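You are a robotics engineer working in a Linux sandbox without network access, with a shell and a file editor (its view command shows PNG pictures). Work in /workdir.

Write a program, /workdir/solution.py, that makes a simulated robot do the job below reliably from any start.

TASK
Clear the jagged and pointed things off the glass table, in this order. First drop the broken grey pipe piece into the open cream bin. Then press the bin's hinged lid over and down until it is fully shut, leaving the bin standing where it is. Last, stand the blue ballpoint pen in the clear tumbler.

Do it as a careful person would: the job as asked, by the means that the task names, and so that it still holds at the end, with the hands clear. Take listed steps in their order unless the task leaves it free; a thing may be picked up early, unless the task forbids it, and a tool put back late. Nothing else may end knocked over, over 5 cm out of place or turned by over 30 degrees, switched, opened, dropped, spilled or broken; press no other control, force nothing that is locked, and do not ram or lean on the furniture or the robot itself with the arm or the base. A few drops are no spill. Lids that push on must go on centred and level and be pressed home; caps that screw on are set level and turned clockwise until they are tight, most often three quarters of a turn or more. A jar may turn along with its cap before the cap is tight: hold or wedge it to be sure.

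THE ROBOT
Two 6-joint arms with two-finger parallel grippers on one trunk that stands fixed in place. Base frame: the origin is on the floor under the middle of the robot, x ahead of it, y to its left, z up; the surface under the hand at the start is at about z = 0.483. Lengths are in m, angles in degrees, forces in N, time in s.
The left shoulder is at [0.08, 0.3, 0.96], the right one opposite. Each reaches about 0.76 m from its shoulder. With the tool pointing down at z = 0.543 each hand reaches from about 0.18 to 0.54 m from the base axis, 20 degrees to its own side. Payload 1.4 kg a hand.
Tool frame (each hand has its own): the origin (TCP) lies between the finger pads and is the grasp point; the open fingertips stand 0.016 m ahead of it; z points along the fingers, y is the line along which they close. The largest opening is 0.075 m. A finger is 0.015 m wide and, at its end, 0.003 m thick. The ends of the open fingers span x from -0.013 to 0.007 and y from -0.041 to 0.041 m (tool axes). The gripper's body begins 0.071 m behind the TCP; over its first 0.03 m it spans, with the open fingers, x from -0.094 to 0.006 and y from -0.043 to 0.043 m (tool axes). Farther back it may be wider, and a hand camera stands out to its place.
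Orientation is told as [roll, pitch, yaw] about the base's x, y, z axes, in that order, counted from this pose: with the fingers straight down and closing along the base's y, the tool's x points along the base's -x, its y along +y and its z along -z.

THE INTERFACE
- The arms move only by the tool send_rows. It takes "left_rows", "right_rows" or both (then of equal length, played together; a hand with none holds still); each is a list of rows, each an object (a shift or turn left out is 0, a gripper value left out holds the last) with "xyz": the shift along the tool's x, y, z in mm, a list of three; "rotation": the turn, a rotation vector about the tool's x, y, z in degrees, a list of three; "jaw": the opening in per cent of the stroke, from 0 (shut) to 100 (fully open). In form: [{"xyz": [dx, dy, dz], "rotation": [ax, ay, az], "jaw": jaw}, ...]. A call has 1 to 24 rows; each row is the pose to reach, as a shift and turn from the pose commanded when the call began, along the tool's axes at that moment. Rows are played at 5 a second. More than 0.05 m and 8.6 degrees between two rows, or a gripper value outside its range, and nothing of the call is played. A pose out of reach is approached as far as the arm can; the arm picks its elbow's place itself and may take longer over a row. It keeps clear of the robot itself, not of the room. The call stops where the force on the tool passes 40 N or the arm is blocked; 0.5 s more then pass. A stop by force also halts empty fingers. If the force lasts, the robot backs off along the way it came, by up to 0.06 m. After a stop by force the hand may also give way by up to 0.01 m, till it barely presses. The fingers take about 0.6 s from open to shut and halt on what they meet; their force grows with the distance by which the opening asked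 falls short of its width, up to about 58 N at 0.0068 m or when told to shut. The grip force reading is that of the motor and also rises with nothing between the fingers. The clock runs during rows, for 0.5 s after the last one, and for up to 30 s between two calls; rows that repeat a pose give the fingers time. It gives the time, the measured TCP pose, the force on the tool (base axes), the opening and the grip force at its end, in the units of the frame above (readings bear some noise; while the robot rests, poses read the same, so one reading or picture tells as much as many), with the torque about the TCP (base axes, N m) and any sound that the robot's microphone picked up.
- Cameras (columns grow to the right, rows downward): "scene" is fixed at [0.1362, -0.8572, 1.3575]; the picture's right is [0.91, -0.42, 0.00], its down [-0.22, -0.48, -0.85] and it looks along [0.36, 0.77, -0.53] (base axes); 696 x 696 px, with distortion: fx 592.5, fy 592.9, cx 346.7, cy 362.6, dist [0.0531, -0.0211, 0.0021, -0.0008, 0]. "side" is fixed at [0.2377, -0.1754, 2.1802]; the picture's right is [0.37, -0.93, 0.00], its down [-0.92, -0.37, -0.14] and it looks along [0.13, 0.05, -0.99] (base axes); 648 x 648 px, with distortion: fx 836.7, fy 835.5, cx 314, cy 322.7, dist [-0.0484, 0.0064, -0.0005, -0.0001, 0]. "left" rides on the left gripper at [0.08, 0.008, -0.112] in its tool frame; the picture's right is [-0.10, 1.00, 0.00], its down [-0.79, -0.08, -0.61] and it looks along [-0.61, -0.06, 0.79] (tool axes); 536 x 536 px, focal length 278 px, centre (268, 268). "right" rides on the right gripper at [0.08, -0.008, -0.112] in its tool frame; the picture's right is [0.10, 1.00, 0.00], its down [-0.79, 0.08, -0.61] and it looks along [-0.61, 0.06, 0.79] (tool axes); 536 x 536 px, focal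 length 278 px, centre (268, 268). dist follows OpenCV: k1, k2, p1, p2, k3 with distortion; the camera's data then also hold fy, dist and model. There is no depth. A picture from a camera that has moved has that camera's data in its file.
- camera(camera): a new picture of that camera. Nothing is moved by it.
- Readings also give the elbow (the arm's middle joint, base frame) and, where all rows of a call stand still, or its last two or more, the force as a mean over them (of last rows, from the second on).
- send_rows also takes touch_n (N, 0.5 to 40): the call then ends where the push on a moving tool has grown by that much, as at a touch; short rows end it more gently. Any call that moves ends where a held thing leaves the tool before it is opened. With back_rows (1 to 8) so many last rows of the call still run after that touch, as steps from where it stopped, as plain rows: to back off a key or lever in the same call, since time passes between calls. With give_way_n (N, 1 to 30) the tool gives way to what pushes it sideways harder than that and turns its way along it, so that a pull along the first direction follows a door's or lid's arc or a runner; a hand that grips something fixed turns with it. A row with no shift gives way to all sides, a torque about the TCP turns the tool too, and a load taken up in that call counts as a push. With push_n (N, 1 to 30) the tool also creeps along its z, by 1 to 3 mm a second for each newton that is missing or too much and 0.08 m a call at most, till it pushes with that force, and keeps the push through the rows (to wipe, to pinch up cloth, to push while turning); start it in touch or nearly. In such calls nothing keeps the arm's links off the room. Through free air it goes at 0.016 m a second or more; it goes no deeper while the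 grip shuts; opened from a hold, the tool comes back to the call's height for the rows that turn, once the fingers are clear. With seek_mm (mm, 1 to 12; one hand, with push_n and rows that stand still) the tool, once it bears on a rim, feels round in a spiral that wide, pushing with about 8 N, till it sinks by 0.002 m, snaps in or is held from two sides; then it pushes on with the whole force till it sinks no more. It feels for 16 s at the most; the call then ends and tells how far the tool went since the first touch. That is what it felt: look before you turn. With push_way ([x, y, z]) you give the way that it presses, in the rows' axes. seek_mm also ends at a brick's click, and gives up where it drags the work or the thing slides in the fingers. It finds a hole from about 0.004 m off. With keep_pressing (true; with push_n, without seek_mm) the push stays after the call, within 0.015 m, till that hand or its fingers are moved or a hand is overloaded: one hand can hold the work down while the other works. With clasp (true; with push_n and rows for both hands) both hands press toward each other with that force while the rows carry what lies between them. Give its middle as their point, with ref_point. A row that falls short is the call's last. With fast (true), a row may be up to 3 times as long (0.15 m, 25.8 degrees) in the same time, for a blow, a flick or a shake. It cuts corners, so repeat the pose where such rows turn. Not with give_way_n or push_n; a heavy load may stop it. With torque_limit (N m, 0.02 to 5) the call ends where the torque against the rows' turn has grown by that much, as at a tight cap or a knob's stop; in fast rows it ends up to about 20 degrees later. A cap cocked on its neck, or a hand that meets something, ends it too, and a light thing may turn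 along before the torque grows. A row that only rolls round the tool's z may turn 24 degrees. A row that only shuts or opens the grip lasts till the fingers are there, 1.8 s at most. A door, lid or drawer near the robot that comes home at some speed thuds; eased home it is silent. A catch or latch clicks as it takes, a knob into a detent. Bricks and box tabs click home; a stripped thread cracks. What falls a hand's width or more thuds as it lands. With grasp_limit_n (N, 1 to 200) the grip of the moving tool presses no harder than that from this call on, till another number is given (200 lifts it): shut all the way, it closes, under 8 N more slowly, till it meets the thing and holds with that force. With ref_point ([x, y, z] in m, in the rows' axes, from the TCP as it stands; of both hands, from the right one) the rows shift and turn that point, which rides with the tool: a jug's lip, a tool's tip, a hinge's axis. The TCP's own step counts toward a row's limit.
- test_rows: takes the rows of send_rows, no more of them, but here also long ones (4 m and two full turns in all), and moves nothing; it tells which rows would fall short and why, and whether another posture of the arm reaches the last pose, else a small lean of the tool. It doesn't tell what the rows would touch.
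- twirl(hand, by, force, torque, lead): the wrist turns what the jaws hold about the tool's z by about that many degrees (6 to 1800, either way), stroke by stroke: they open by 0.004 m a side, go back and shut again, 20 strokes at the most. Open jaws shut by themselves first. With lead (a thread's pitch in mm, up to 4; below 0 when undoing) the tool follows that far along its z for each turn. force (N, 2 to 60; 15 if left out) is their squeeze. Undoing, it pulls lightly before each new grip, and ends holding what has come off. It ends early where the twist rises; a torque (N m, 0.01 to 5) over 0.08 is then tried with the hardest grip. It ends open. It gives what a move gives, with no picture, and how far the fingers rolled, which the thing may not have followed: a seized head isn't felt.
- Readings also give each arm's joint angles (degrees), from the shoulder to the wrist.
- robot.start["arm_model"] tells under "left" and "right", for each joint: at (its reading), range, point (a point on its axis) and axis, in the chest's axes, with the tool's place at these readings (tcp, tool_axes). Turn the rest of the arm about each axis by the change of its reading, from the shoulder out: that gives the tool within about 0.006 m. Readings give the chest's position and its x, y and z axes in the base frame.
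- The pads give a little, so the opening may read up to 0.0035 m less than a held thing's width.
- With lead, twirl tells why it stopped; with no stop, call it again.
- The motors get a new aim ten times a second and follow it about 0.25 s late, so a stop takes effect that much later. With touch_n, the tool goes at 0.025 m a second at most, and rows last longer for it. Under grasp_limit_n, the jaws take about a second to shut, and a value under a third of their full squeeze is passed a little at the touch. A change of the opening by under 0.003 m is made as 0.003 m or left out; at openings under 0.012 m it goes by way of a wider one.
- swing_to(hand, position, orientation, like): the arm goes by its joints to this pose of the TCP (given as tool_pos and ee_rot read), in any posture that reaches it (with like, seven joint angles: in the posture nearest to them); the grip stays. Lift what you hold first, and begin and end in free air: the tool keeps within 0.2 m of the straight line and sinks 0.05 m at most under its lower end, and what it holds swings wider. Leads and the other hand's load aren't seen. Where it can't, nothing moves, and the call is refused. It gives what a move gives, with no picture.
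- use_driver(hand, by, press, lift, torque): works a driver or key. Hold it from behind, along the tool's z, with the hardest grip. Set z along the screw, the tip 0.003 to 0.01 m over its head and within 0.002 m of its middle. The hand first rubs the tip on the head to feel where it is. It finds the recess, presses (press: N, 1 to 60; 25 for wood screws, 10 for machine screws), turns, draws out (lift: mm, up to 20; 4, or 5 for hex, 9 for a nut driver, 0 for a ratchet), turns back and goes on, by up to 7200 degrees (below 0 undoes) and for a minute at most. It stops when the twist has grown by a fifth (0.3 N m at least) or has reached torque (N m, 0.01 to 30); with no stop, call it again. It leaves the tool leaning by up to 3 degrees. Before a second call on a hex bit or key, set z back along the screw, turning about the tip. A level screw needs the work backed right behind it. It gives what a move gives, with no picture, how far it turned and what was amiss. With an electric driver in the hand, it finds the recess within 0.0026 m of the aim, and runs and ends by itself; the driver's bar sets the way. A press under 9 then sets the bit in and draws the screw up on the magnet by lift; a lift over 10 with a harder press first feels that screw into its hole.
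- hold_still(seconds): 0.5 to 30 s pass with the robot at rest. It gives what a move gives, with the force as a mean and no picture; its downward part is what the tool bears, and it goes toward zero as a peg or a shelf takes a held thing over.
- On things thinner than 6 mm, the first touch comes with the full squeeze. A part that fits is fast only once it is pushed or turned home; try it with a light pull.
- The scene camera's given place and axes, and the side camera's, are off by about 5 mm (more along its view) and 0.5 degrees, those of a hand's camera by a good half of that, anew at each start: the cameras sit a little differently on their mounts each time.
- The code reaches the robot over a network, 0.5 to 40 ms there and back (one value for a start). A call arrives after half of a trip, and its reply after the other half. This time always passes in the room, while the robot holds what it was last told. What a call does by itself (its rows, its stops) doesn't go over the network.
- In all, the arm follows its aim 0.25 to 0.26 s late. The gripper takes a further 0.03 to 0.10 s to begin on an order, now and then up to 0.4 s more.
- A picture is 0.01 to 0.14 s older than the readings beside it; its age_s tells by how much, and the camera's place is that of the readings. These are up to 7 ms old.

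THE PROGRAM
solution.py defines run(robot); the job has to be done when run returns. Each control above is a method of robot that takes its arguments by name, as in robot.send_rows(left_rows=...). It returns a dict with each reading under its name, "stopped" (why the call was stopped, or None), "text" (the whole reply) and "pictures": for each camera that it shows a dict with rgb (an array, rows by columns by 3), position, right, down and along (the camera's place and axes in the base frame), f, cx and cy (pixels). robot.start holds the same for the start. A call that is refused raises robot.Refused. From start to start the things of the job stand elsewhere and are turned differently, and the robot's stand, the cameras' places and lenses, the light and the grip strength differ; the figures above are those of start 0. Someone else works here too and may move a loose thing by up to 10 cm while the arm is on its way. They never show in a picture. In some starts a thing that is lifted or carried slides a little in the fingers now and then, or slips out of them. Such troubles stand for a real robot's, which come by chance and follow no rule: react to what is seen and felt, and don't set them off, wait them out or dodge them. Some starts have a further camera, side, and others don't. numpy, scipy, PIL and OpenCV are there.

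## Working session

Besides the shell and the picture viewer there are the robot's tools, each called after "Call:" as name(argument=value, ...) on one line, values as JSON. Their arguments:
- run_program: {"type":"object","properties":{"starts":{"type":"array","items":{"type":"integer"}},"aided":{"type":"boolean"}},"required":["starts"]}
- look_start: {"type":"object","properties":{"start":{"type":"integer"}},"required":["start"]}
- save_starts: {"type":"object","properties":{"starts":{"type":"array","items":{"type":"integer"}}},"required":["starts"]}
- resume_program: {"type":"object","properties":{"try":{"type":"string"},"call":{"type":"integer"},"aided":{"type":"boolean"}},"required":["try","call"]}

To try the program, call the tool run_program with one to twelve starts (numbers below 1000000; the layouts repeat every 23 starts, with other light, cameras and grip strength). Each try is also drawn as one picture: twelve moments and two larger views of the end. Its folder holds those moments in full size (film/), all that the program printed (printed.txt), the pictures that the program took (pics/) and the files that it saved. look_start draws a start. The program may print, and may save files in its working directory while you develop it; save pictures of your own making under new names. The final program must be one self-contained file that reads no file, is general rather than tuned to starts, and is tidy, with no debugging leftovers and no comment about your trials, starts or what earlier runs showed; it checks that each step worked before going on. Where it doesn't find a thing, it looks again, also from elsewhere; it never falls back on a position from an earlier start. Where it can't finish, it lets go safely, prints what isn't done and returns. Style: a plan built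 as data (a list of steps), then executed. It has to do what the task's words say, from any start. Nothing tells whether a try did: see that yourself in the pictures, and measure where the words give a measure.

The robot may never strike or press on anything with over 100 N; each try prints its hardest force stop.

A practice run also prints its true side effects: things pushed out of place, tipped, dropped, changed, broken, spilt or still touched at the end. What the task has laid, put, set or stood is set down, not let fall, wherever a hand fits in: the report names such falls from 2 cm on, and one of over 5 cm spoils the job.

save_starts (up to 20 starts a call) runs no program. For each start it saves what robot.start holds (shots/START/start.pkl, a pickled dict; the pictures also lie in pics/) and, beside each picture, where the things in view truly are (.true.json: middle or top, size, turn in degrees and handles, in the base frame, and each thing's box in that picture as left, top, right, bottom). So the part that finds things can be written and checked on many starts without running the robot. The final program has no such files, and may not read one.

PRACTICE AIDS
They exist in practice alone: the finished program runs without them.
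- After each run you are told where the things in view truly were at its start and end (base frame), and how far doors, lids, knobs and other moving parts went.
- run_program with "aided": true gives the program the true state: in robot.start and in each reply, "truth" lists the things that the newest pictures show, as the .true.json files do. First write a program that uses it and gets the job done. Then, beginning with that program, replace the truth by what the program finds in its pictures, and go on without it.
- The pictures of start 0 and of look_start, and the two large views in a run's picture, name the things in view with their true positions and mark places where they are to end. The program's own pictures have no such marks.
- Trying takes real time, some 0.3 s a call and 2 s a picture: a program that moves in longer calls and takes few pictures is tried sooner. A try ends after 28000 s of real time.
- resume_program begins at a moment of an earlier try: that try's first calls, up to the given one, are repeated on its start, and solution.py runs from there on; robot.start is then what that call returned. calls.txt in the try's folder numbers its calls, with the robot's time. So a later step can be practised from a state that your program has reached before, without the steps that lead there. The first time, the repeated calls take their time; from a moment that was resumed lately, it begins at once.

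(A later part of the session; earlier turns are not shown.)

Call:
run_program(starts=[9,10,11,12,13,14,15], aided=true)

```text
start 9: the program ran to its end; ended at 301 s after 123 calls; force stops 0; side effects: none; picture: runs/015_start9/film.png
truly, at the start (base frame, m): broken pipe piece middle [0.329, -0.123, 0.51], turned 96.0 degrees; bin top [0.55, -0.23, 0.507], turned 180.0 degrees; pedal bin lid middle [0.55, -0.378, 0.957], turned to 94.0 degrees (shut 0.0, open 94.0); ballpoint pen middle [0.437, 0.046, 0.488], turned -93.0 degrees; tumbler top [0.36, 0.008, 0.495], turned -89.0 degrees; mobile phone middle [0.564, 0.383, 0.584], turned 160.0 degrees; pedal bin middle [0.55, -0.23, 0.656], turned 180.0 degrees
truly, at the end (base frame, m): pedal bin lid middle [0.55, -0.229, 0.846], turned to -0.0 degrees (shut 0.0, open 94.0); ballpoint pen middle [0.37, 0.002, 0.551], turned 123.0 degrees; tumbler top [0.36, 0.008, 0.495], turned -89.0 degrees
truly, parts that move: pedal bin lid turns from 0 (shut) to 94 (open) degrees: 94 at the start, -0 to 94 on the way, -0 at the end; pedal turns from 0 (shut) to 6 (open) degrees: -0 at the start, -0 to -0 on the way, -0 at the end; phone side key slides from 0 (shut) to 1 (open) mm: -0 at the start, -0 to -0 on the way, -0 at the end
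pipe_is_in_bin: the left arm fell short
take_pipe: the pipe piece could not be found
The job is done.

start 10: the program ran to its end; ended at 299 s after 136 calls; force stops 0; side effects: none; picture: runs/015_start10/film.png
truly, at the start (base frame, m): broken pipe piece middle [0.262, -0.206, 0.51], turned 133.0 degrees; pedal bin lid middle [0.55, -0.378, 0.957], turned to 94.0 degrees (shut 0.0, open 94.0); ballpoint pen middle [0.413, -0.023, 0.488], turned 33.0 degrees; tumbler top [0.273, 0.077, 0.495], turned -171.0 degrees; mobile phone middle [0.564, 0.383, 0.584], turned 160.0 degrees; pedal bin middle [0.55, -0.23, 0.656], turned 180.0 degrees; tumbler middle [0.273, 0.077, 0.529], turned -171.0 degrees
truly, at the end (base frame, m): pedal bin lid middle [0.55, -0.229, 0.846], turned to -0.0 degrees (shut 0.0, open 94.0); ballpoint pen middle [0.269, 0.087, 0.551], turned -60.0 degrees; tumbler top [0.273, 0.077, 0.495], turned -170.0 degrees
truly, parts that move: pedal bin lid turns from 0 (shut) to 94 (open) degrees: 94 at the start, -0 to 94 on the way, -0 at the end; pedal turns from 0 (shut) to 6 (open) degrees: -0 at the start, -0 to -0 on the way, -0 at the end
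drop_pipe: the right arm stopped: stopped in row 8 (right hand): the held thing left the tool; the commanded pose is now the measured one
take_pipe: the pipe piece is no longer where it was seen
take_pipe: the pipe piece is no longer where it was seen
The job is done.

start 11: the program ran to its end; ended at 692 s after 193 calls; force stops 0; side effects: none; picture: runs/015_start11/film.png
truly, at the start (base frame, m): broken pipe piece middle [0.296, -0.092, 0.51], turned 131.0 degrees; bin top [0.55, -0.23, 0.507], turned 180.0 degrees; pedal bin lid middle [0.55, -0.378, 0.957], turned to 94.0 degrees (shut 0.0, open 94.0); ballpoint pen middle [0.44, 0.088, 0.488], turned 137.0 degrees; tumbler top [0.312, 0.103, 0.495], turned 30.0 degrees; mobile phone middle [0.564, 0.383, 0.584], turned 160.0 degrees; pedal bin middle [0.55, -0.23, 0.656], turned 180.0 degrees; tumbler middle [0.312, 0.103, 0.529], turned 30.0 degrees
truly, at the end (base frame, m): pedal bin lid middle [0.55, -0.229, 0.846], turned to -0.0 degrees (shut 0.0, open 94.0); ballpoint pen middle [0.655, 0.037, 0.488], turned 172.0 degrees; tumbler top [0.312, 0.103, 0.495], turned 30.0 degrees; mobile phone middle [0.564, 0.383, 0.584], turned 160.0 degrees
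truly, parts that move: pedal bin lid turns from 0 (shut) to 94 (open) degrees: 94 at the start, -0 to 94 on the way, -0 at the end; pedal turns from 0 (shut) to 6 (open) degrees: -0 at the start, -0 to -0 on the way, -0 at the end
take_pen: the pen is no longer where it was seen
stand_pen: the left arm stopped: stopped in row 8 (left hand): the held thing left the tool; the commanded pose is now the measured one
take_pen: the pen could not be found
take_pen: the pen could not be found
take_pen: the pen could not be found
take_pen: the pen could not be found
take_pen: the pen could not be found
Not done: stand the pen in the tumbler; take the hands clear.

start 12: the program ran to its end; ended at 190 s after 100 calls; force stops 0; side effects: none; picture: runs/015_start12/film.png
truly, at the start (base frame, m): broken pipe piece middle [0.343, -0.161, 0.51], turned 12.0 degrees; bin top [0.546, -0.313, 0.507], turned 5.0 degrees; pedal bin lid middle [0.533, -0.166, 0.957], turned to 94.0 degrees (shut 0.0, open 94.0); ballpoint pen middle [0.474, 0.017, 0.488], turned -111.0 degrees; tumbler top [0.259, 0.018, 0.495], turned 0.0 degrees; mobile phone middle [0.564, 0.333, 0.584], turned 160.0 degrees; pedal bin middle [0.546, -0.313, 0.656], turned 5.0 degrees; pedal middle [0.559, -0.462, 0.522], turned to -0.0 degrees (shut 0.0, open 6.0)
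truly, at the end (base frame, m): pedal bin lid middle [0.546, -0.314, 0.846], turned to -0.0 degrees (shut 0.0, open 94.0); ballpoint pen middle [0.247, 0.001, 0.556], turned 63.0 degrees; tumbler top [0.259, 0.018, 0.495], turned 0.0 degrees; plastic bag middle [0.184, 0.47, 0.412]
truly, parts that move: pedal bin lid turns from 0 (shut) to 94 (open) degrees: 94 at the start, -0 to 94 on the way, -0 at the end; pedal turns from 0 (shut) to 6 (open) degrees: -0 at the start, -0 to -0 on the way, -0 at the end
The job is done.

start 13: the program ran to its end; ended at 224 s after 115 calls; force stops 0; side effects: none; picture: runs/015_start13/film.png
truly, at the start (base frame, m): broken pipe piece middle [0.277, -0.24, 0.51], turned 171.0 degrees; pedal bin lid middle [0.528, -0.378, 0.957], turned to 94.0 degrees (shut 0.0, open 94.0); ballpoint pen middle [0.372, 0.012, 0.488], turned -124.0 degrees; tumbler top [0.258, 0.014, 0.495], turned -161.0 degrees; mobile phone middle [0.564, 0.383, 0.584], turned 160.0 degrees; pedal bin middle [0.557, -0.233, 0.656], turned 169.0 degrees
truly, at the end (base frame, m): pedal bin lid middle [0.557, -0.232, 0.846], turned to -0.0 degrees (shut 0.0, open 94.0); ballpoint pen middle [0.265, 0.005, 0.551], turned 105.0 degrees; tumbler top [0.258, 0.014, 0.495], turned -161.0 degrees; plastic bag middle [0.184, 0.52, 0.412]
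truly, parts that move: pedal bin lid turns from 0 (shut) to 94 (open) degrees: 94 at the start, -0 to 94 on the way, -0 at the end; pedal turns from 0 (shut) to 6 (open) degrees: -0 at the start, -0 to -0 on the way, -0 at the end
take_pipe: the pipe piece is no longer where it was seen
The job is done.

start 14: the program ran to its end; ended at 173 s after 93 calls; force stops 0; side effects: none; picture: runs/015_start14/film.png
truly, at the start (base frame, m): broken pipe piece middle [0.307, -0.213, 0.51], turned 96.0 degrees; pedal bin lid middle [0.55, -0.378, 0.957], turned to 94.0 degrees (shut 0.0, open 94.0); ballpoint pen middle [0.418, 0.056, 0.488], turned -131.0 degrees; tumbler top [0.253, 0.053, 0.495], turned 175.0 degrees; mobile phone middle [0.564, 0.383, 0.584], turned 160.0 degrees; pedal bin middle [0.55, -0.23, 0.656], turned 180.0 degrees
truly, at the end (base frame, m): pedal bin lid middle [0.55, -0.229, 0.846], turned to -0.0 degrees (shut 0.0, open 94.0); ballpoint pen middle [0.248, 0.042, 0.551], turned 82.0 degrees; tumbler top [0.253, 0.053, 0.495], turned 175.0 degrees; mobile phone middle [0.564, 0.383, 0.584], turned 160.0 degrees
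truly, parts that move: pedal bin lid turns from 0 (shut) to 94 (open) degrees: 94 at the start, -0 to 94 on the way, -0 at the end; pedal turns from 0 (shut) to 6 (open) degrees: -0 at the start, -0 to -0 on the way, -0 at the end
The job is done.

start 15: the program ran to its end; ended at 220 s after 120 calls; force stops 0; side effects: none; picture: runs/015_start15/film.png
truly, at the start (base frame, m): broken pipe piece middle [0.274, -0.157, 0.51], turned 113.0 degrees; pedal bin lid middle [0.55, -0.378, 0.957], turned to 94.0 degrees (shut 0.0, open 94.0); ballpoint pen middle [0.42, 0.039, 0.488], turned -57.0 degrees; tumbler top [0.306, -0.012, 0.495], turned -130.0 degrees; mobile phone middle [0.564, 0.383, 0.584], turned 160.0 degrees; pedal bin middle [0.55, -0.23, 0.656], turned 180.0 degrees
truly, at the end (base frame, m): pedal bin lid middle [0.55, -0.229, 0.846], turned to -0.0 degrees (shut 0.0, open 94.0); ballpoint pen middle [0.303, -0.018, 0.551], turned 62.0 degrees; tumbler top [0.306, -0.008, 0.495], turned -128.0 degrees
truly, parts that move: pedal bin lid turns from 0 (shut) to 94 (open) degrees: 94 at the start, -0 to 94 on the way, -0 at the end; pedal turns from 0 (shut) to 6 (open) degrees: -0 at the start, -0 to -0 on the way, -0 at the end
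stand_pen: the left arm is held back
The job is done.
```

```bash
cd /workdir; wc -l src/*.py; cat src/80_job.py
```

```text
  123 src/10_head.py
  210 src/20_kin.py
  118 src/30_arm.py
  263 src/40_vision.py
  215 src/50_shapes.py
   44 src/60_bin.py
  205 src/70_plans.py
  466 src/80_job.py
 1644 total
# ---------------------------------------------------------------- the job

FIXED_DOUBT, HAND_DOUBT = (0.004, 0.4), (0.008, 3.5)
WORK_AREA = (0.16, -0.42), (0.62, 0.28)
BIN_AREA = (0.3, -0.55), (0.8, 0.3)
OVERVIEWS = [(0.33, -0.17), (0.36, 0.07), (0.3, -0.32), (0.5, 0.05), (0.25, -0.03)]
IN_A_GLASS = np.array([0.02, 0.02, 0.004, 8, 8, 8])
ARM_ERROR = 0.045
LID_SHUT = 6


def best(options, complaint):
    """The option with the highest merit, without that merit."""
    merit, *choice = max(options, key=lambda option: option[0])
    DBG('best', merit, complaint)
    if merit < 0:
        raise Trouble(complaint)
    return choice


@dataclass
class Load:
    """What a hand holds: the thing's pose in the tool frame, how it lay, and how often work with it went wrong."""
    arm: Arm
    shape: object
    held: Pose
    lay: Pose
    setbacks: int = 0


class Job:
    """What is known of the table, and the skills that the plan calls on."""

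    def __init__(self, robot):
        self.robot = robot
        self.arms = [Arm(robot, side) for side in ('left', 'right')]
        self.fixed = [name for name in robot.start['pictures'] if name not in ('left', 'right')]
        self.bin = None
        self.places = {}
        self.load = None
        self.left_at = {}
        self.thud = self.lid_pressed = False

    def other(self, arm):
        return next(a for a in self.arms if a is not arm)

    # ---- moving

    def room(self, arm, ignore=(), alone=False):
        """The arm's space. Alone, it takes the other arm to be at rest."""
        other = self.other(arm)
        solids = SURROUNDINGS + [balls(*other.balls(other.rest if alone else None))]
        if DRUM not in ignore:
            solids += self.bin.body() + self.bin.cover(self.bin.lid)
        solids += [shape.solid(pose) for shape, pose in self.places.items() if shape not in ignore]
        return Space(arm.linkage, solids, arm.shape(), arm.shunned)

    def travel(self, arm, posture):
        if np.abs(posture - arm.posture).max() > 3:
            way = self.room(arm).path(arm.posture, posture)
            if way is None:
                raise Trouble(f'the {arm.side} arm has no free way')
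            arm.follow(way)

    def go(self, arm, pose):
        self.travel(arm, arm.linkage.postures([pose])[0])

    def park(self, arm):
        self.travel(arm, arm.rest)

    def clear_hands(self):
        for arm in sorted(self.arms, key=lambda a: -a.moved_at):
            self.park(arm)

    # ---- looking

    def view(self, camera):
        """A new picture, with what the robot covers left out."""
        reply = self.robot.camera(camera=camera)
        DBG_TRUTH(reply)
        view = View(reply['pictures'][camera], FIXED_DOUBT if camera in self.fixed else HAND_DOUBT)
        for arm in self.arms:
            if arm.side == camera:
                for corners in hand_hulls(arm.opening):
                    view.hide(arm.pose.place(corners))
            elif camera in self.fixed:
                view.hide_balls(*arm.balls())
        return view

    def find_bin(self, views):
        foot = agreed(DRUM, [search(DRUM, view, *BIN_AREA, DRUM.rests) for view in views])
        if foot and self.bin and self.bin.lid < LID_OPEN:
            self.bin = replace(self.bin, foot=foot.p)
        elif foot:
            fronts = np.arange(0, 360, 4.0)
            scores = lid_scores([Bin(foot.p, front) for front in fronts], views)
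            if max(scores) > 0.3:
                self.bin = Bin(foot.p, fronts[np.argmax(scores)])
            DBG('bin', foot.p, fronts[np.argmax(scores)], max(scores), DBG_ERR(DRUM, foot))

    def find(self, shape, views):
        place = agreed(shape, [search(shape, view, *WORK_AREA, shape.rests) for view in views])
        DBG('find', shape.name, place and place.p, place and DBG_ERR(shape, place))
        if place:
            self.places[shape] = place
        return place

    def glance(self, shapes):
        """Finds the bin and the things with the fixed cameras. Gives the things that they miss."""
        views = [self.view(camera) for camera in self.fixed]
        self.find_bin(views)
        if not self.bin:
            return shapes
        for view, corners in itertools.product(views, self.bin.hulls()):
            view.hide(corners)
        return [shape for shape in shapes if not self.find(shape, views)]

    def survey(self, *wanted):
        """Finds the bin, the tumbler and the wanted things, if need be with the arms aside or with a hand's camera."""
        missing = self.glance([TUMBLER, *wanted])
        if not self.bin:
            for arm in self.arms:
                arm.follow([arm.posture, np.r_[arm.posture[0], arm.rest[1:]], arm.rest])
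        elif missing:
            self.clear_hands()
        missing = missing and self.glance(missing)
        if not self.bin:
            raise Trouble('the bin is not in sight')
        for spot in OVERVIEWS:
            if missing:
                arm = self.look_from_above(np.array([*spot, TABLE]))
                view = self.view(arm.side)
                missing = [shape for shape in missing if not self.find(shape, [view])]
        if missing:
            raise Trouble(' and '.join(f'the {shape.name}' for shape in missing) + ' could not be found')

    def look_from_above(self, target):
        pose, arm = best([(*viewpoint(self.room(arm, alone=True), arm.mount, target[None], 0.3, [(UP, 0, 10)]), arm)
                          for arm in self.arms], 'no hand can look there')
        self.park(self.other(arm))
        self.go(arm, pose)
        return arm

    def look_closely(self, arm, shape, view):
        """Finds the thing near its known place in the arm's view and learns the arm's bias from it. Gives the true eye."""
        last = self.places[shape]
        eye = arm.true_pose @ arm.mount
        rests = [rest for rest in shape.rests if rest.near(last, 9, 20)]
        seen = search(shape, view, last.p[:2] - ARM_ERROR, last.p[:2] + ARM_ERROR, rests, eye)
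        DBG('close', shape.name, np.array([s.score for s in seen[:4]]))
        if not seen or seen[0].score < shape.chance + 0.05 or not seen[0].pose.near(last, ARM_ERROR, 20):
            raise Trouble(f'the {shape.name} is no longer where it was seen')
        DBG_DRAW(shape, view, seen[0])
        self.places[shape] = Pose(last.p, seen[0].pose.R)
        eye = seen[0].eye.shifted(last.p - seen[0].pose.p)
        arm.note_eye(eye)
        DBG('  moved', 1000 * (seen[0].pose.p - last.p), 'bias', 1000 * arm.bias.p, turn_of(arm.bias.R), DBG_ERR(shape, seen[0].pose))
        return eye

    # ---- taking and leaving things

    def approach(self, shape, choose):
        """Brings the hand that suits best, guided by its camera, to just short of its grasp."""
        grasp, arm = best([(*choose(arm), arm) for arm in self.arms], f'no hand can get at the {shape.name}')
        DBG('grasp', arm.side, grasp.tool.p, grasp.opening, (self.places[shape] @ grasp.tool).R[:, 2], arm.linkage.postures([self.places[shape] @ grasp.tool]))
        self.park(self.other(arm))
        arm.grip(grasp.opening)
        self.go(arm, first_look(self.room(arm), self.places[shape] @ grasp.tool, grasp.opening))
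        arm.way_out = arm.told
        for back in (0.07, 0.04, 0.015):
            self.look_closely(arm, shape, self.view(arm.side))
            arm.reach((self.places[shape] @ grasp.tool).backed(back))
        return arm, grasp

    def lift(self, arm, shape, grasp):
        """Shuts the fingers on the thing and lifts it."""
        arm.grip(0)
        self.load = Load(arm, shape, grasp.tool.inverse(), arm.pose @ grasp.tool.inverse())
        self.check_grip()
        arm.load = load_balls(shape, self.load.held)
        self.places.pop(shape)
        arm.withdraw(arm.pose.shifted(0.06 * UP))
        arm.way_out = None
        self.check_grip()
        DBG_SNAP(self, arm.side)

    def check_grip(self):
        if self.load.arm.opening < self.load.shape.thinnest:
            raise Trouble(f'the {self.load.shape.name} is not between the fingers')

    def let_go(self, opening):
        load, self.load = self.load, None
        self.left_at[load.shape] = (load.arm.true_pose @ load.held).p
        load.arm.load = load.arm.load[:0]
        load.arm.grip(opening)

    def lay_down(self):
        arm, held = self.load.arm, self.load.held
        self.park(self.other(arm))
        self.glance([TUMBLER])
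        pose, = best([free_spot(self.room(arm), self.load.lay @ held.inverse(), load_balls(self.load.shape, held))],
                     'there is no free spot on the table')
        self.go(arm, pose.shifted(0.06 * UP))
        arm.way_out = arm.told
        arm.line(pose.shifted(0.01 * UP), 0.01)
        arm.press(-UP, 2)
        self.let_go(0.04)

    def back_out(self):
        for arm in self.arms:
            way_out, arm.way_out = arm.way_out, None
            if way_out:
                arm.withdraw(way_out)

    def recover(self, patience):
        """Takes the hands out of the way. What is held is laid down once it has seen more setbacks than that."""
        for arm in self.arms:
            if np.abs(arm.posture - arm.rest).max() > 10:
                arm.shunned.append(arm.posture)
        if self.load and self.load.arm.opening < self.load.shape.thinnest:
            self.let_go(0.04)
        self.back_out()
        if self.load:
            self.load.setbacks += 1
            if self.load.setbacks > patience:
                self.lay_down()
                self.back_out()
        if self.bin:
            self.clear_hands()

    # ---- the pipe piece

    def take_pipe(self):
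        def choose(arm):
            room = self.room(arm, [PIPE], alone=True)
            merit, grasp = pipe_grasp(room, self.places[PIPE])
            return (merit if merit < 0 else min(merit, 1.2 * drop_pose(room, self.bin, grasp.tool.inverse())[0])), grasp

        if self.load:
            return
        self.survey(PIPE)
        arm, grasp = self.approach(PIPE, choose)
        arm.line(arm.told.backed(-0.015), 0.006)
        DBG_SNAP(self, arm.side)
        self.lift(arm, PIPE, grasp)

    def drop_pipe(self):
        arm, aimed_at = self.load.arm, np.zeros(3)
        for _ in range(3):
            self.glance([])
            if np.linalg.norm(self.bin.foot - aimed_at) < 0.025:
                self.check_grip()
                self.let_go(STROKE)
                self.thud = 'thud' in arm.reply['text']
                DBG_SNAP(self, arm.side)
                return
            aimed_at = self.bin.foot
            self.go(arm, *best([drop_pose(self.room(arm), self.bin, self.load.held)], 'the pipe piece cannot be brought over the bin'))
            DBG_SNAP(self, arm.side)
        raise Trouble('the bin does not keep its place')

    def left_over(self, shape, place, radius):
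        """Whether the thing was within that radius of the place, seen from above, when it last left the fingers."""
        return not self.load and shape in self.left_at and np.linalg.norm((self.left_at[shape] - place)[:2]) < radius

    def pipe_is_in_bin(self):
        if not (self.bin and self.left_over(PIPE, self.bin.foot, DRUM.radius)):
            return False
        self.clear_hands()
        return self.thud or bool(self.glance([PIPE]))

    # ---- the lid

    def lid_angle(self):
        angles = np.r_[0, 3, 6, 10:LID_OPEN:6, LID_OPEN]
        scores = lid_scores([replace(self.bin, lid=angle) for angle in angles], [self.view(camera) for camera in self.fixed])
        DBG('lid', np.round(scores, 2), DBG_LID())
        return angles[np.argmax(scores)]

    def push_lid(self, first, last):
        stroke, arm = best([(*lid_stroke(self.room(arm, [DRUM], alone=True), self.bin, first, last), arm)
                            for arm in self.arms], 'no hand can get at the lid')
        DBG('stroke', arm.side, first, last, arm.linkage.postures([stroke[0], stroke[-1]]))
        self.park(self.other(arm))
        arm.grip(0)
        self.go(arm, stroke[0])
        arm.way_out = arm.told
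        self.bin = replace(self.bin, lid=last)
        arm.play(stroke)
        if last == 0:
            arm.press(-UP, 8)
            self.lid_pressed = True
        arm.withdraw(arm.pose.shifted(0.05 * self.bin.lid_pose(last).R[:, 2]))
        self.park(arm)

    def shut_lid(self):
        """Pushes the lid over, a stretch at a time, and presses it home."""
        self.glance([])
        self.lid_pressed = False
        for _ in range(4):
            self.bin = replace(self.bin, lid=self.lid_angle())
            self.push_lid(self.bin.lid + 13, 0 if self.bin.lid < 55 else self.bin.lid - 45)
            if self.lid_pressed:
                return
        raise Trouble('the lid does not come down')

    def lid_is_shut(self):
        return self.lid_pressed and self.lid_angle() <= LID_SHUT

    # ---- the pen

    def take_pen(self):
        if self.load:
            return
        self.survey(PEN)
        arm, grasp = self.approach(PEN, lambda arm: pen_grasp(
            self.room(arm, [PEN, TUMBLER], alone=True), self.places[PEN], self.places[TUMBLER]))
        arm.line(arm.told.backed(-0.009), 0.006)
        arm.grip(0.02)
        arm.press(-UP, 3)
        DBG_SNAP(self, arm.side)
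        self.lift(arm, PEN, grasp)

    def watch(self, watcher):
        """The watcher's view, placed by the tumbler and told in the frame of the other tool as that is read."""
        view = self.view(watcher.side)
        eye = self.look_closely(watcher, TUMBLER, view)
        view.settle(self.other(watcher).pose.inverse() @ eye)
        return view

    def locate_pen(self, views):
        """Learns from such views the holding arm's bias and the pen's swing in the fingers. Tells if they show the pen."""
        arm, held = self.load.arm, self.load.held
        grip = np.array([held.inverse().p[0], 0, 0])

        def swung(angle):
            axes = turn([0, angle, 0]) @ held.R
            return Pose(held.place(grip) - axes @ grip, axes)

        ends, scores = triangulate(HELD_PEN, views, [swung(angle) for angle in range(-42, 43, 6)], ARM_ERROR)
        DBG_DUMP(views, held, arm.pose)
        DBG('  pen', np.array(scores), arm.pose.R @ unit(ends[1] - ends[0]), DBG_ERR(PEN, arm.pose @ Pose(ends.mean(0), axes_from([0, 1, 0], ends[1] - ends[0])[:, [2, 0, 1]])))
        if sum(scores) < 1.6 * PEN.chance:
            return False
        self.load.held = swung(turn_of(axes_from([0, 1, 0], ends[1] - ends[0]) @ axes_from([0, 1, 0], held.R[:, 0]).T)[1])
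        arm.bias = Pose(arm.pose.R @ (ends.mean(0) - self.load.held.p), np.eye(3))
        arm.load = load_balls(PEN, self.load.held)
        DBG('  swing', turn_of(self.load.held.R @ held.R.T)[1], 'bias', 1000 * arm.bias.p)
        return True

    def plan_insertion(self, like=None):
        return best([insertion(self.room(self.load.arm, [TUMBLER]), self.places[TUMBLER], self.load.held, like)],
                    'the pen cannot be brought into the tumbler')[0]

    def watch_posts(self, watcher, track):
        """Two poses from which the watcher sees the tumbler and the pen over it: the second from the side, the first across that."""
        arm, tumbler, pen = self.load.arm, self.places[TUMBLER], track[0] @ self.load.held
        room = self.room(watcher, [TUMBLER])
        room.solids.append(balls(*arm.balls(arm.linkage.postures(track), loaded=False)))
        targets = np.array([tumbler.p, tumbler.p + TUMBLER.height * UP, pen.p, track[0].p])
        posts, wishes = [], [(track[0].R[:, 1], 0, 30), (UP, 60, 90)]
        for _ in range(2):
            pose, = best([viewpoint(room, watcher.mount, targets, 0.22, wishes)], 'the other hand cannot watch the tumbler')
            posts.insert(0, pose)
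            sight = unit(pen.p - (pose @ watcher.mount).p)
            DBG('post', sight, np.linalg.norm(pen.p - (pose @ watcher.mount).p))
            wishes = [(sight, 60, 90), (sight, 40, 90), (pen.R[:, 0], 35, 90)]
        return posts

    def stand_pen(self):
        """Lowers the pen into the tumbler by stages, guided by the other hand's camera."""
        arm = self.load.arm
        watcher = self.other(arm)
        self.survey()
        self.park(watcher)
        track = self.plan_insertion()
        DBG('insertion', arm.linkage.postures(track[::2]), (track[0] @ self.load.held).R[:, 0])
        self.go(arm, track[0])
        watcher.grip(STROKE)
        views = []
        for post in self.watch_posts(watcher, track):
            self.go(watcher, post)
            views.append(self.watch(watcher))
        for stage in (0, 1, 2, 2):
            self.check_grip()
            if self.locate_pen(views):
                track = self.plan_insertion(track[0].R)
            elif stage < 2:
                raise Trouble('the pen is not seen over the tumbler')
            arm.reach(track[stage])
            arm.way_out = arm.way_out or arm.told
            views[1] = self.watch(watcher)
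        self.let_go(0.035)
        arm.reach(track[3], 0.02)
        self.places[PEN] = Pose(self.places[TUMBLER].p + 0.1 * UP, turn([0, 90, 0]))

    def pen_leans(self, views):
        middle = self.places[TUMBLER].p[:2]
        seen = [search(PEN, view, middle - 0.02, middle + 0.02, PEN.leaning(TUMBLER.floor), give=IN_A_GLASS) for view in views]
        DBG('leans', [np.array([s.score for s in one[:3]]) for one in seen])
        pen = agreed(PEN, seen)
        DBG('  ', pen and pen.R[:, 0], pen and DBG_ERR(PEN, pen))
        return pen is not None and abs(pen.R[2, 0]) > 0.6

    def pen_is_in_tumbler(self):
        if not (TUMBLER in self.places and self.left_over(PEN, self.places[TUMBLER].p, 2 * TUMBLER.radius)):
            return False
        self.clear_hands()
        if self.pen_leans([self.view(camera) for camera in self.fixed]):
            return True
        arm = self.look_from_above(self.places[TUMBLER].p)
        view = self.view(arm.side)
        view.settle(self.look_closely(arm, TUMBLER, view))
        return self.pen_leans([view])

    def hands_are_clear(self):
        return not self.load and all(np.abs(arm.posture - arm.rest).max() < 10 for arm in self.arms)


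# ---------------------------------------------------------------- the plan

@dataclass
class Step:
    name: str
    actions: tuple
    check: object
    tries: int


PLAN = [
    Step('drop the pipe piece in the bin', (Job.take_pipe, Job.drop_pipe), Job.pipe_is_in_bin, 7),
    Step("shut the bin's lid", (Job.shut_lid,), Job.lid_is_shut, 4),
    Step('stand the pen in the tumbler', (Job.take_pen, Job.stand_pen), Job.pen_is_in_tumbler, 7),
    Step('take the hands clear', (Job.clear_hands,), Job.hands_are_clear, 2),
]


def attempt(job, action, *arguments):
    """Runs the action. Gives its result, or False if it went wrong."""
    try:
        DBG('=====', action.__name__)
        return action(job, *arguments)
    except (Trouble, job.robot.Refused) as trouble:
        print(f'{action.__name__}: {trouble}')
        DBG('TROUBLE', action.__name__, trouble)
        return False


def carry_out(job, step):
    for _ in range(step.tries):
        if any(attempt(job, action) is False for action in step.actions):
            attempt(job, Job.recover, 1)
        if attempt(job, step.check):
            return True
    return False


def run(robot):
    DBG_TRUTH(robot.start)
    job = Job(robot)
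    for number, step in enumerate(PLAN):
        if not carry_out(job, step):
            attempt(job, Job.recover, 0)
            print('Not done: ' + '; '.join(left.name for left in PLAN[number:]) + '.')
            return
    print('The job is done.')
```

```bash
cd /workdir; cat src/10_head.py src/20_kin.py src/30_arm.py
```

```text
"""Drop the broken pipe piece in the bin, shut the bin's lid, stand the pen in the tumbler."""
import itertools
import math
from dataclasses import dataclass, replace

import cv2
import numpy as np
from scipy import ndimage, optimize
from scipy.spatial.transform import Rotation

UP = np.array([0.0, 0.0, 1.0])
TOOL_DOWN = np.diag([-1.0, 1.0, -1.0])
TABLE = 0.483
STROKE = 0.075
FINGERTIP = 0.016


class Trouble(Exception):
    """A step did not work out; it may be tried again."""


# ---------------------------------------------------------------- geometry

def unit(v):
    v = np.asarray(v, float)
    return v / np.linalg.norm(v, axis=-1, keepdims=True)


def heading(degrees):
    a = np.radians(degrees)
    return np.stack([np.cos(a), np.sin(a), 0 * a], -1)


def bearing(v):
    return math.degrees(math.atan2(v[1], v[0]))


def turn(rotation_vector):
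    return Rotation.from_rotvec(np.radians(rotation_vector)).as_matrix()


def turn_of(matrix):
    return np.degrees(Rotation.from_matrix(matrix).as_rotvec())


def axes_from(y, z):
    """Axes (as columns) with this z and with y as near to the given one as may be."""
    z = unit(z)
    x = unit(np.cross(y, z))
    return np.stack([x, np.cross(z, x), z], -1)


def dot(a, b):
    return (a * b).sum(-1)


def combinations(*values):
    return [g.ravel() for g in np.meshgrid(*values)]


@dataclass
class Pose:
    p: np.ndarray
    R: np.ndarray

    def __matmul__(self, other):
        return Pose(self.p + self.R @ other.p, self.R @ other.R)

    def inverse(self):
        return Pose(-self.R.T @ self.p, self.R.T)

    def place(self, points):
        return self.p + np.asarray(points) @ self.R.T

    def shifted(self, by):
        return Pose(self.p + by, self.R)

    def backed(self, by):
        return self.shifted(-by * self.R[:, 2])

    def near(self, other, distance, degrees):
        return (np.linalg.norm(self.p - other.p) < distance
                and (self.R * other.R).sum() > 1 + 2 * math.cos(math.radians(degrees)))

    def line_to(self, goal, step, angle_step):
        """Poses from just after this one up to the goal."""
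        w = turn_of(self.R.T @ goal.R)
        n = max(1, math.ceil(max(np.linalg.norm(goal.p - self.p) / step, np.linalg.norm(w) / angle_step)))
        return [Pose(self.p + (goal.p - self.p) * k / n, self.R @ turn(w * k / n)) for k in range(1, n + 1)]


def rounded_distance(*beyond):
    """Signed distance to a solid, from how far a point lies beyond each pair of its faces."""
    beyond = np.stack(beyond)
    return np.linalg.norm(np.maximum(beyond, 0), axis=0) + np.minimum(beyond.max(0), 0)


def cylinder(centre, axis, radius, half_length):
    def distance(points):
        d = points - centre
        along = d @ axis
        across = np.sqrt(np.maximum(dot(d, d) - along ** 2, 0))
        return rounded_distance(across - radius, np.abs(along) - half_length)
    return distance


def box(centre, half_size, axes=np.eye(3)):
    def distance(points):
        return rounded_distance(*np.moveaxis(np.abs((points - centre) @ axes) - half_size, -1, 0))
    return distance


def balls(centres, radii):
    def distance(points):
        return (np.linalg.norm(points[..., None, :] - centres, axis=-1) - radii).min(-1)
    return distance


def segment_distance(points, a, b):
    t = np.clip(dot(points - a, b - a) / dot(b - a, b - a), 0, 1)
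    return np.linalg.norm(points - a - t[..., None] * (b - a), axis=-1)


# ---------------------------------------------------------------- the arm's shape and paths

TRUNK = [box([0.01, 0, 0.822], [0.15, 0.435, 0.036]), cylinder([0, 0, 0.4], UP, 0.11, 0.4),
         cylinder([-0.03, 0, 1.4], UP, 0.06, 0.55)]
FINGER_BALLS = 8
TIGHTEST = 0.002


def hand_balls(opening):
    """Balls (x, y, z, radius in the tool frame) that cover the hand; the fingers' ends come first."""
    h = opening / 2
    finger = [(0, h + 0.002, 0.010, 0.006), (-0.002, h + 0.004, -0.002, 0.009), (-0.019, h + 0.004, -0.009, 0.009),
              (-0.005, h + 0.008, -0.018, 0.013), (-0.006, h + 0.014, -0.04, 0.016), (-0.036, h + 0.007, -0.03, 0.013)]
    finger += [(x, y, z, r) for x in (-0.030, -0.056, -0.082)
               for y, z, r in ((max(h + 0.022, 0.04), -0.052, 0.017), (0.03, -0.062, 0.02))]
    body = [(-0.015, 0, -0.068, 0.022), (-0.08, 0, -0.075, 0.024), (-0.0435, 0, -0.1, 0.033),
            (-0.0435, 0, -0.135, 0.033), (0.015, 0, -0.122, 0.012), (0.045, 0, -0.12, 0.014), (0.086, 0, -0.12, 0.026)]
    return np.array([(x, s * y, z, r) for x, y, z, r in finger for s in (-1, 1)] + body)


def hand_hulls(opening):
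    """Corners of the two fingers and of the gripper's body, in the tool frame."""
    finger = np.array([(0.007, -0.002, 0.019), (0.007, 0.005, 0.019), (-0.013, -0.002, 0.019), (-0.013, 0.005, 0.019),
                       (0.007, -0.002, -0.06), (0.007, 0.031, -0.052), (-0.05, 0.031, -0.052), (-0.05, -0.002, -0.06)])
    finger[:, 1] += opening / 2
    return [finger, finger * [1, -1, 1], np.array(list(itertools.product((-0.094, 0.008), (-0.046, 0.046), (-0.064, -0.15))))]


def finger_distance(points, opening):
    """Distance of points in the tool frame from the nearer finger."""
    x, y, z = np.moveaxis(points, -1, 0)
    back, out = FINGERTIP - z, np.abs(y) - opening / 2
    return rounded_distance(np.maximum(x - 0.008, 0.6 * (-0.006 - 1.3 * back - x)), np.maximum(-out, out - 0.003 - 0.35 * back), -back)


class Linkage:
    """Closed-form kinematics of one arm. A posture is six angles: swing, shoulder, elbow, wrist pitch, yaw, roll."""

    def __init__(self, start, side):
        model = start['arm_model'][side]
        chest = np.array(start['chest position'])
        at = np.array(model['point']) + chest
        yaw_axis = np.array(model['axis'][5])
        wrist = at[5] + yaw_axis * ((at[6] - at[5]) @ yaw_axis)
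        self.foot = np.array([*at[0, :2], at[1, 2]])
        self.offset = np.linalg.norm(at[1] - self.foot)
        self.upper, self.fore = np.linalg.norm(at[3] - at[1]), np.linalg.norm(at[4] - at[3])
        self.neck = np.linalg.norm(wrist - at[4])
        self.wrist = np.array(model['tool_axes']) @ (wrist - chest - model['tcp'])
        crook = model['at'][3] - math.degrees(math.acos(unit(at[3] - at[1]) @ unit(at[4] - at[3])))
        self.crook = math.radians(crook)
        ranges = np.array(model['range'])[[0, 1, 3, 4, 5, 6]] - np.array([0, 0, crook, -crook, 90, 0])[:, None]
        self.low = np.maximum(ranges[:, 0] + 6, [-100, -70, 14, -180, -75, -180])
        self.high = np.minimum(ranges[:, 1] - 6, [100, 180, 150, 180, 75, 180])

    def forward(self, q):
        """Tool places, tool axes and the joints' places and directions, for an array of postures."""
        swing, shoulder, elbow, pitch, yaw, roll = np.radians(np.atleast_2d(q)).T[..., None]
        out = heading(np.degrees(swing[:, 0]))
        side = np.cross(UP, out)

        def leaning(angle):
            return np.sin(angle) * out + np.cos(angle) * UP

        fore = shoulder + elbow
        neck, front = leaning(fore + pitch), leaning(fore + pitch - np.pi / 2)
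        s = self.foot + self.offset * out
        e = s + self.upper * leaning(shoulder)
        j = e + self.fore * leaning(fore)
        w = j + self.neck * neck
        z = np.cos(yaw) * neck + np.sin(yaw) * side
        y0 = np.cross(front, z)
        x = -np.cos(roll) * front + np.sin(roll) * y0
        axes = np.stack([x, np.cross(z, x), z], -1)
        knuckle = e + 0.06 * leaning(fore + self.crook - np.pi / 2)
        return w - axes @ self.wrist, axes, (s, e, knuckle, j, w, front)

    def pose(self, q):
        p, axes, _ = self.forward(q)
        return Pose(p[0], axes[0])

    def inverse(self, p, axes):
        """Postures for arrays of tool places and axes."""
        p, axes = np.atleast_2d(p), np.reshape(axes, (-1, 3, 3))
        w = p + axes @ self.wrist - self.foot
        swing = np.arctan2(w[:, 1], w[:, 0])
        out = heading(np.degrees(swing))
        z = axes[:, :, 2]
        pitch = np.arctan2(dot(z, out), z[:, 2]) % (2 * np.pi)
        front = -np.cos(pitch)[:, None] * out + np.sin(pitch)[:, None] * UP
        r = dot(w, out) - self.offset - self.neck * np.sin(pitch)
        h = w[:, 2] - self.neck * np.cos(pitch)
        elbow = np.arccos(np.clip((r * r + h * h - self.upper ** 2 - self.fore ** 2) / (2 * self.upper * self.fore), -1, 1))
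        shoulder = np.arctan2(r, h) - np.arctan2(self.fore * np.sin(elbow), self.upper + self.fore * np.cos(elbow))
        yaw = np.arcsin(np.clip(dot(z, np.cross(UP, out)), -1, 1))
        roll = np.arctan2(dot(axes[:, :, 1], front), -dot(axes[:, :, 0], front))
        return np.degrees(np.stack([swing, shoulder, elbow, pitch - shoulder - elbow, yaw, roll], 1))

    def postures(self, poses):
        return self.inverse(np.array([a.p for a in poses]), np.array([a.R for a in poses]))

    def slack(self, q):
        """Degrees left to the nearest joint limit. Those of a nearly straight elbow count less: they add little reach."""
        stretch = (q[..., 2] - self.low[2]) * (np.abs(q[..., 2]) + self.low[2]) / 70
        return np.minimum(np.minimum(q - self.low, self.high - q).min(-1), stretch)

    def balls(self, q, hand):
        """Centres and radii of balls over the hand and the links, and the hand's distance from the links."""
        p, axes, (s, e, knuckle, j, w, front) = self.forward(q)
        held = p[:, None] + hand[:, :3] @ axes.transpose(0, 2, 1)
        links = [(w, 0.036), (w + 0.062 * front, 0.047), ((w + j) / 2, 0.04), (j, 0.046), (e, 0.055)]
        links += [(j + (knuckle - j) * t, 0.044) for t in (0.2, 0.4, 0.6, 0.8, 1.0)]
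        links += [(e + (s - e) * t, 0.044) for t in (0.25, 0.5)]
        own = np.minimum(segment_distance(held, s[:, None], e[:, None]) - 0.04,
                         segment_distance(held, self.foot, self.foot - 0.1 * UP) - 0.055)
        own = np.minimum(own, segment_distance(held, knuckle[:, None], j[:, None]) - 0.035)
        centres = np.concatenate([held, np.stack([c for c, _ in links], 1)], 1)
        return centres, np.r_[hand[:, 3], [r for _, r in links]], (own - hand[:, 3]).min(1)


@dataclass
class Space:
    """The room that an arm has: what stands in it, what the hand holds and the postures in which work went wrong."""
    linkage: Linkage
    solids: list
    hand: np.ndarray
    shunned: list
    free_of_table: tuple = ()

    def clearance(self, q):
        """Least distance of the arm from anything; below zero where a joint is beyond its range."""
        q = np.atleast_2d(q)
        centres, radii, own = self.linkage.balls(q, self.hand)
        gap = centres[..., 2] - TABLE
        gap[:, list(self.free_of_table)] = 1.0
        for solid in self.solids + TRUNK:
            gap = np.minimum(gap, solid(centres))
        least = np.minimum((gap - radii).min(1), own + 0.005)
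        slack = self.linkage.slack(q)
        return np.where(slack < 0, np.minimum(least, 0) + 0.002 * slack, least)

    def ease(self, p, axes):
        """For tracks of tool poses: how roomy each is at its tightest, joints included. Below zero it can't be run."""
        q = self.linkage.inverse(p.reshape(-1, 3), axes).reshape(len(p), -1, 6)
        slack = self.linkage.slack(q).min(1)
        ease = np.where(np.abs(np.diff(q, axis=1)).max((1, 2), initial=0) < 60, 0.002 * np.minimum(slack, 0), -1.0)
        able = np.flatnonzero(ease == 0)
        for part in np.array_split(able, len(able) * q.shape[1] // 2000 + 1):
            room = self.clearance(q[part].reshape(-1, 6)).reshape(len(part), q.shape[1]).min(1)
            ease[part] = np.minimum(room, 0.03) * (0.3 + 0.035 * np.minimum(slack[part], 20))
        for posture in self.shunned:
            again = (np.abs(q - posture).max(2).min(1) < 15) & (ease > TIGHTEST)
            ease[again] = 0.4 * ease[again] + 0.6 * TIGHTEST
        return ease

    def path(self, start, goal, margin=0.035):
        """Postures that lead from start to goal with the margin kept, or None."""
        weight = np.array([1, 1, 1, 0.6, 0.5, 0.3])
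        rng = np.random.default_rng(0)

        def far(a, b):
            return np.linalg.norm((a - b) * weight, axis=-1)

        ends = self.clearance([start, goal]) - 0.004

        def free(a, b):
            q = np.linspace(a, b, int(far(a, b) / 1.2) + 2)
            need = np.minimum(ends[0] + 0.0006 * far(q, start), ends[1] + 0.0006 * far(q, goal))
            return bool((self.clearance(q) >= np.minimum(need, margin)).all())

        def grow(tree, target):
            nodes, parents = tree
            near = int(np.argmin(far(np.array(nodes), target)))
            while True:
                left = far(nodes[near], target)
                step = target if left < 12 else nodes[near] + (target - nodes[near]) * 12 / left
                if not free(nodes[near], step):
                    return near, False
                nodes.append(step)
                parents.append(near)
                near = len(nodes) - 1
                if left < 12:
                    return near, True

        def branch(tree, node):
            return [] if node is None else branch(tree, tree[1][node]) + [tree[0][node]]

        if free(start, goal):
            return [start, goal]
        trees = [([start], [None]), ([goal], [None])]
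        low = np.maximum(np.minimum(start, goal) - 45, self.linkage.low)
        high = np.minimum(np.maximum(start, goal) + 45, self.linkage.high)
        for k in range(1500):
            a, b = trees[k % 2], trees[1 - k % 2]
            tip, _ = grow(a, rng.uniform(low, high))
            meet, met = grow(b, a[0][tip])
            if met:
                way = branch(a, tip) + branch(b, meet)[::-1][1:]
                way = way if k % 2 == 0 else way[::-1]
                break
        else:
            return None
        for _ in range(120):
            i, j = np.sort(rng.integers(0, len(way) - 1, 2))
            a, b = (way[n] + (way[n + 1] - way[n]) * rng.random() for n in (i, j))
            if i < j and free(a, b):
                way = way[:i + 1] + [a, b] + way[j + 1:]
        return way


# ---------------------------------------------------------------- moving an arm

NO_BIAS = Pose(np.zeros(3), np.eye(3))


def eye_of(picture):
    return Pose(np.array(picture['position']), np.stack([picture[k] for k in ('right', 'down', 'along')], 1))


class Arm:
    """One arm: its last readings, the pose that it was last told, and its moves."""

    def __init__(self, robot, side):
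        self.robot, self.side = robot, side
        self.linkage = Linkage(robot.start, side)
        self.load = np.zeros((0, 4))
        self.read(robot.start)
        self.told = self.pose
        self.bias = NO_BIAS
        self.way_out = None
        self.shunned = []
        self.mount = self.pose.inverse() @ eye_of(robot.start['pictures'][side])
        self.rest = np.array([50 if side == 'left' else -50, 5, 112, 58, 0, 0], float)

    def read(self, reply):
        tilt = Rotation.from_euler('xyz', reply[self.side + '_ee_rot'], degrees=True).as_matrix()
        self.pose = Pose(np.array(reply[self.side + '_tool_pos']), tilt @ TOOL_DOWN)
        self.opening = reply[self.side + '_opening']
        self.force = np.array(reply[self.side + '_contact_force'])
        self.moved_at = reply['clock']
        self.reply = reply

    @property
    def posture(self):
        return self.linkage.postures([self.told])[0]

    def shape(self):
        return np.vstack([hand_balls(self.opening), self.load])

    def balls(self, postures=None, loaded=True):
        """Centres and radii of balls over the arm, as it stands or in all of these postures."""
        hand = self.shape() if loaded else hand_balls(self.opening)
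        centres, radii, _ = self.linkage.balls(self.posture if postures is None else postures, hand)
        return centres.reshape(-1, 3), np.tile(radii, len(centres))

    def play(self, poses, jaw=None, **options):
        """Runs through the poses. Pressing shifts the robot's command, so what was told is kept near what is read."""
        for first in range(0, len(poses), 24):
            part = poses[first:first + 24]
            steps = [self.told.inverse() @ pose for pose in part]
            rows = [{'xyz': (1000 * s.p).tolist(), 'rotation': turn_of(s.R).tolist()} for s in steps]
            if jaw is not None:
                rows = [dict(row, jaw=100 * jaw / STROKE) for row in rows]
            self.read(self.robot.send_rows(**{self.side + '_rows': rows}, **options))
            stopped = self.reply['stopped']
            self.told = self.pose if stopped else part[-1]
            DBG('play', self.side, len(part), 'p', self.pose.p, 'err', np.round(1000 * (self.pose.p - part[-1].p), 1), np.round(turn_of(self.pose.R @ part[-1].R.T), 1), 'F', self.force, 'o', self.opening, stopped, extra(self.reply))
            if stopped:
                raise Trouble(f'the {self.side} arm stopped: {stopped}')
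        if np.linalg.norm(self.pose.p - self.told.p) > 0.008:
            self.told = Pose(self.pose.p, self.told.R)

    def line(self, goal, step=0.02, **options):
        self.play(self.told.line_to(goal, step, 250 * step), **options)

    def grip(self, opening, **options):
        self.play([self.told] * 2, jaw=opening, **options)

    def press(self, way, force):
        """Creeps along the way till the tool presses with about that force."""
        self.play([self.told] * 8, push_n=force, push_way=(self.told.R.T @ way).tolist())

    @property
    def true_pose(self):
        return Pose(self.pose.p + self.bias.p, self.bias.R @ self.pose.R)

    def note_eye(self, eye):
        """Learns from where the hand's camera truly is how the tool differs from its readings."""
        true = eye @ self.mount.inverse()
        self.bias = Pose(true.p - self.pose.p, true.R @ self.pose.R.T)

    def reach(self, goal, within=0.003):
        """Brings the tool truly to the goal, making up for its bias and for the sag of the joints."""
        aim = Pose(goal.p - self.bias.p, self.bias.R.T @ goal.R)
        for gain in (1.0, 0.8, 0.8):
            twist = turn(gain * turn_of(aim.R @ self.pose.R.T))
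            self.line(Pose(self.told.p + gain * (aim.p - self.pose.p), twist @ self.told.R), 0.012)
            miss = np.linalg.norm(aim.p - self.pose.p)
            if miss > 0.018:
                raise Trouble(f'the {self.side} arm is held back')
            if miss < within:
                break
        DBG('reach', np.round(1000 * (self.pose.p - aim.p), 1), np.round(turn_of(self.pose.R @ aim.R.T), 1))

    def withdraw(self, goal):
        """Goes straight to the goal from where the tool may be pressing on something."""
        for _ in range(3):
            self.line(goal, 0.012)
            if self.pose.near(goal, 0.012, 10):
                return

    def follow(self, way, step=0.03):
        """Runs along a chain of postures, slowly at both ends."""
        dense = np.vstack([np.linspace(a, b, int(np.abs(b - a).max() * 4) + 2) for a, b in zip(way, way[1:])])
        p, axes, _ = self.linkage.forward(dense)
        turned = np.degrees(Rotation.from_matrix(axes[:-1].transpose(0, 2, 1) @ axes[1:]).magnitude())
        cost = np.maximum.reduce([np.linalg.norm(np.diff(p, axis=0), axis=1) / step, turned / (230 * step),
                                  np.abs(np.diff(dense, axis=0)).max(1) / (230 * step)])
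        total = np.r_[0, np.cumsum(cost)]
        n = math.ceil(total[-1]) + 1
        marks = (np.r_[np.arange(n - 1) + 0.5, n - 1] / max(n - 1, 1)) * total[-1] if n > 1 else total[-1:]
        picks = np.minimum(np.searchsorted(total, marks), len(dense) - 1)
        self.bias, self.way_out = NO_BIAS, None
        self.play([Pose(p[k], axes[k]) for k in picks])
        if not self.pose.near(Pose(p[-1], axes[-1]), 0.04, 15):
            raise Trouble(f'the {self.side} arm fell short')
```

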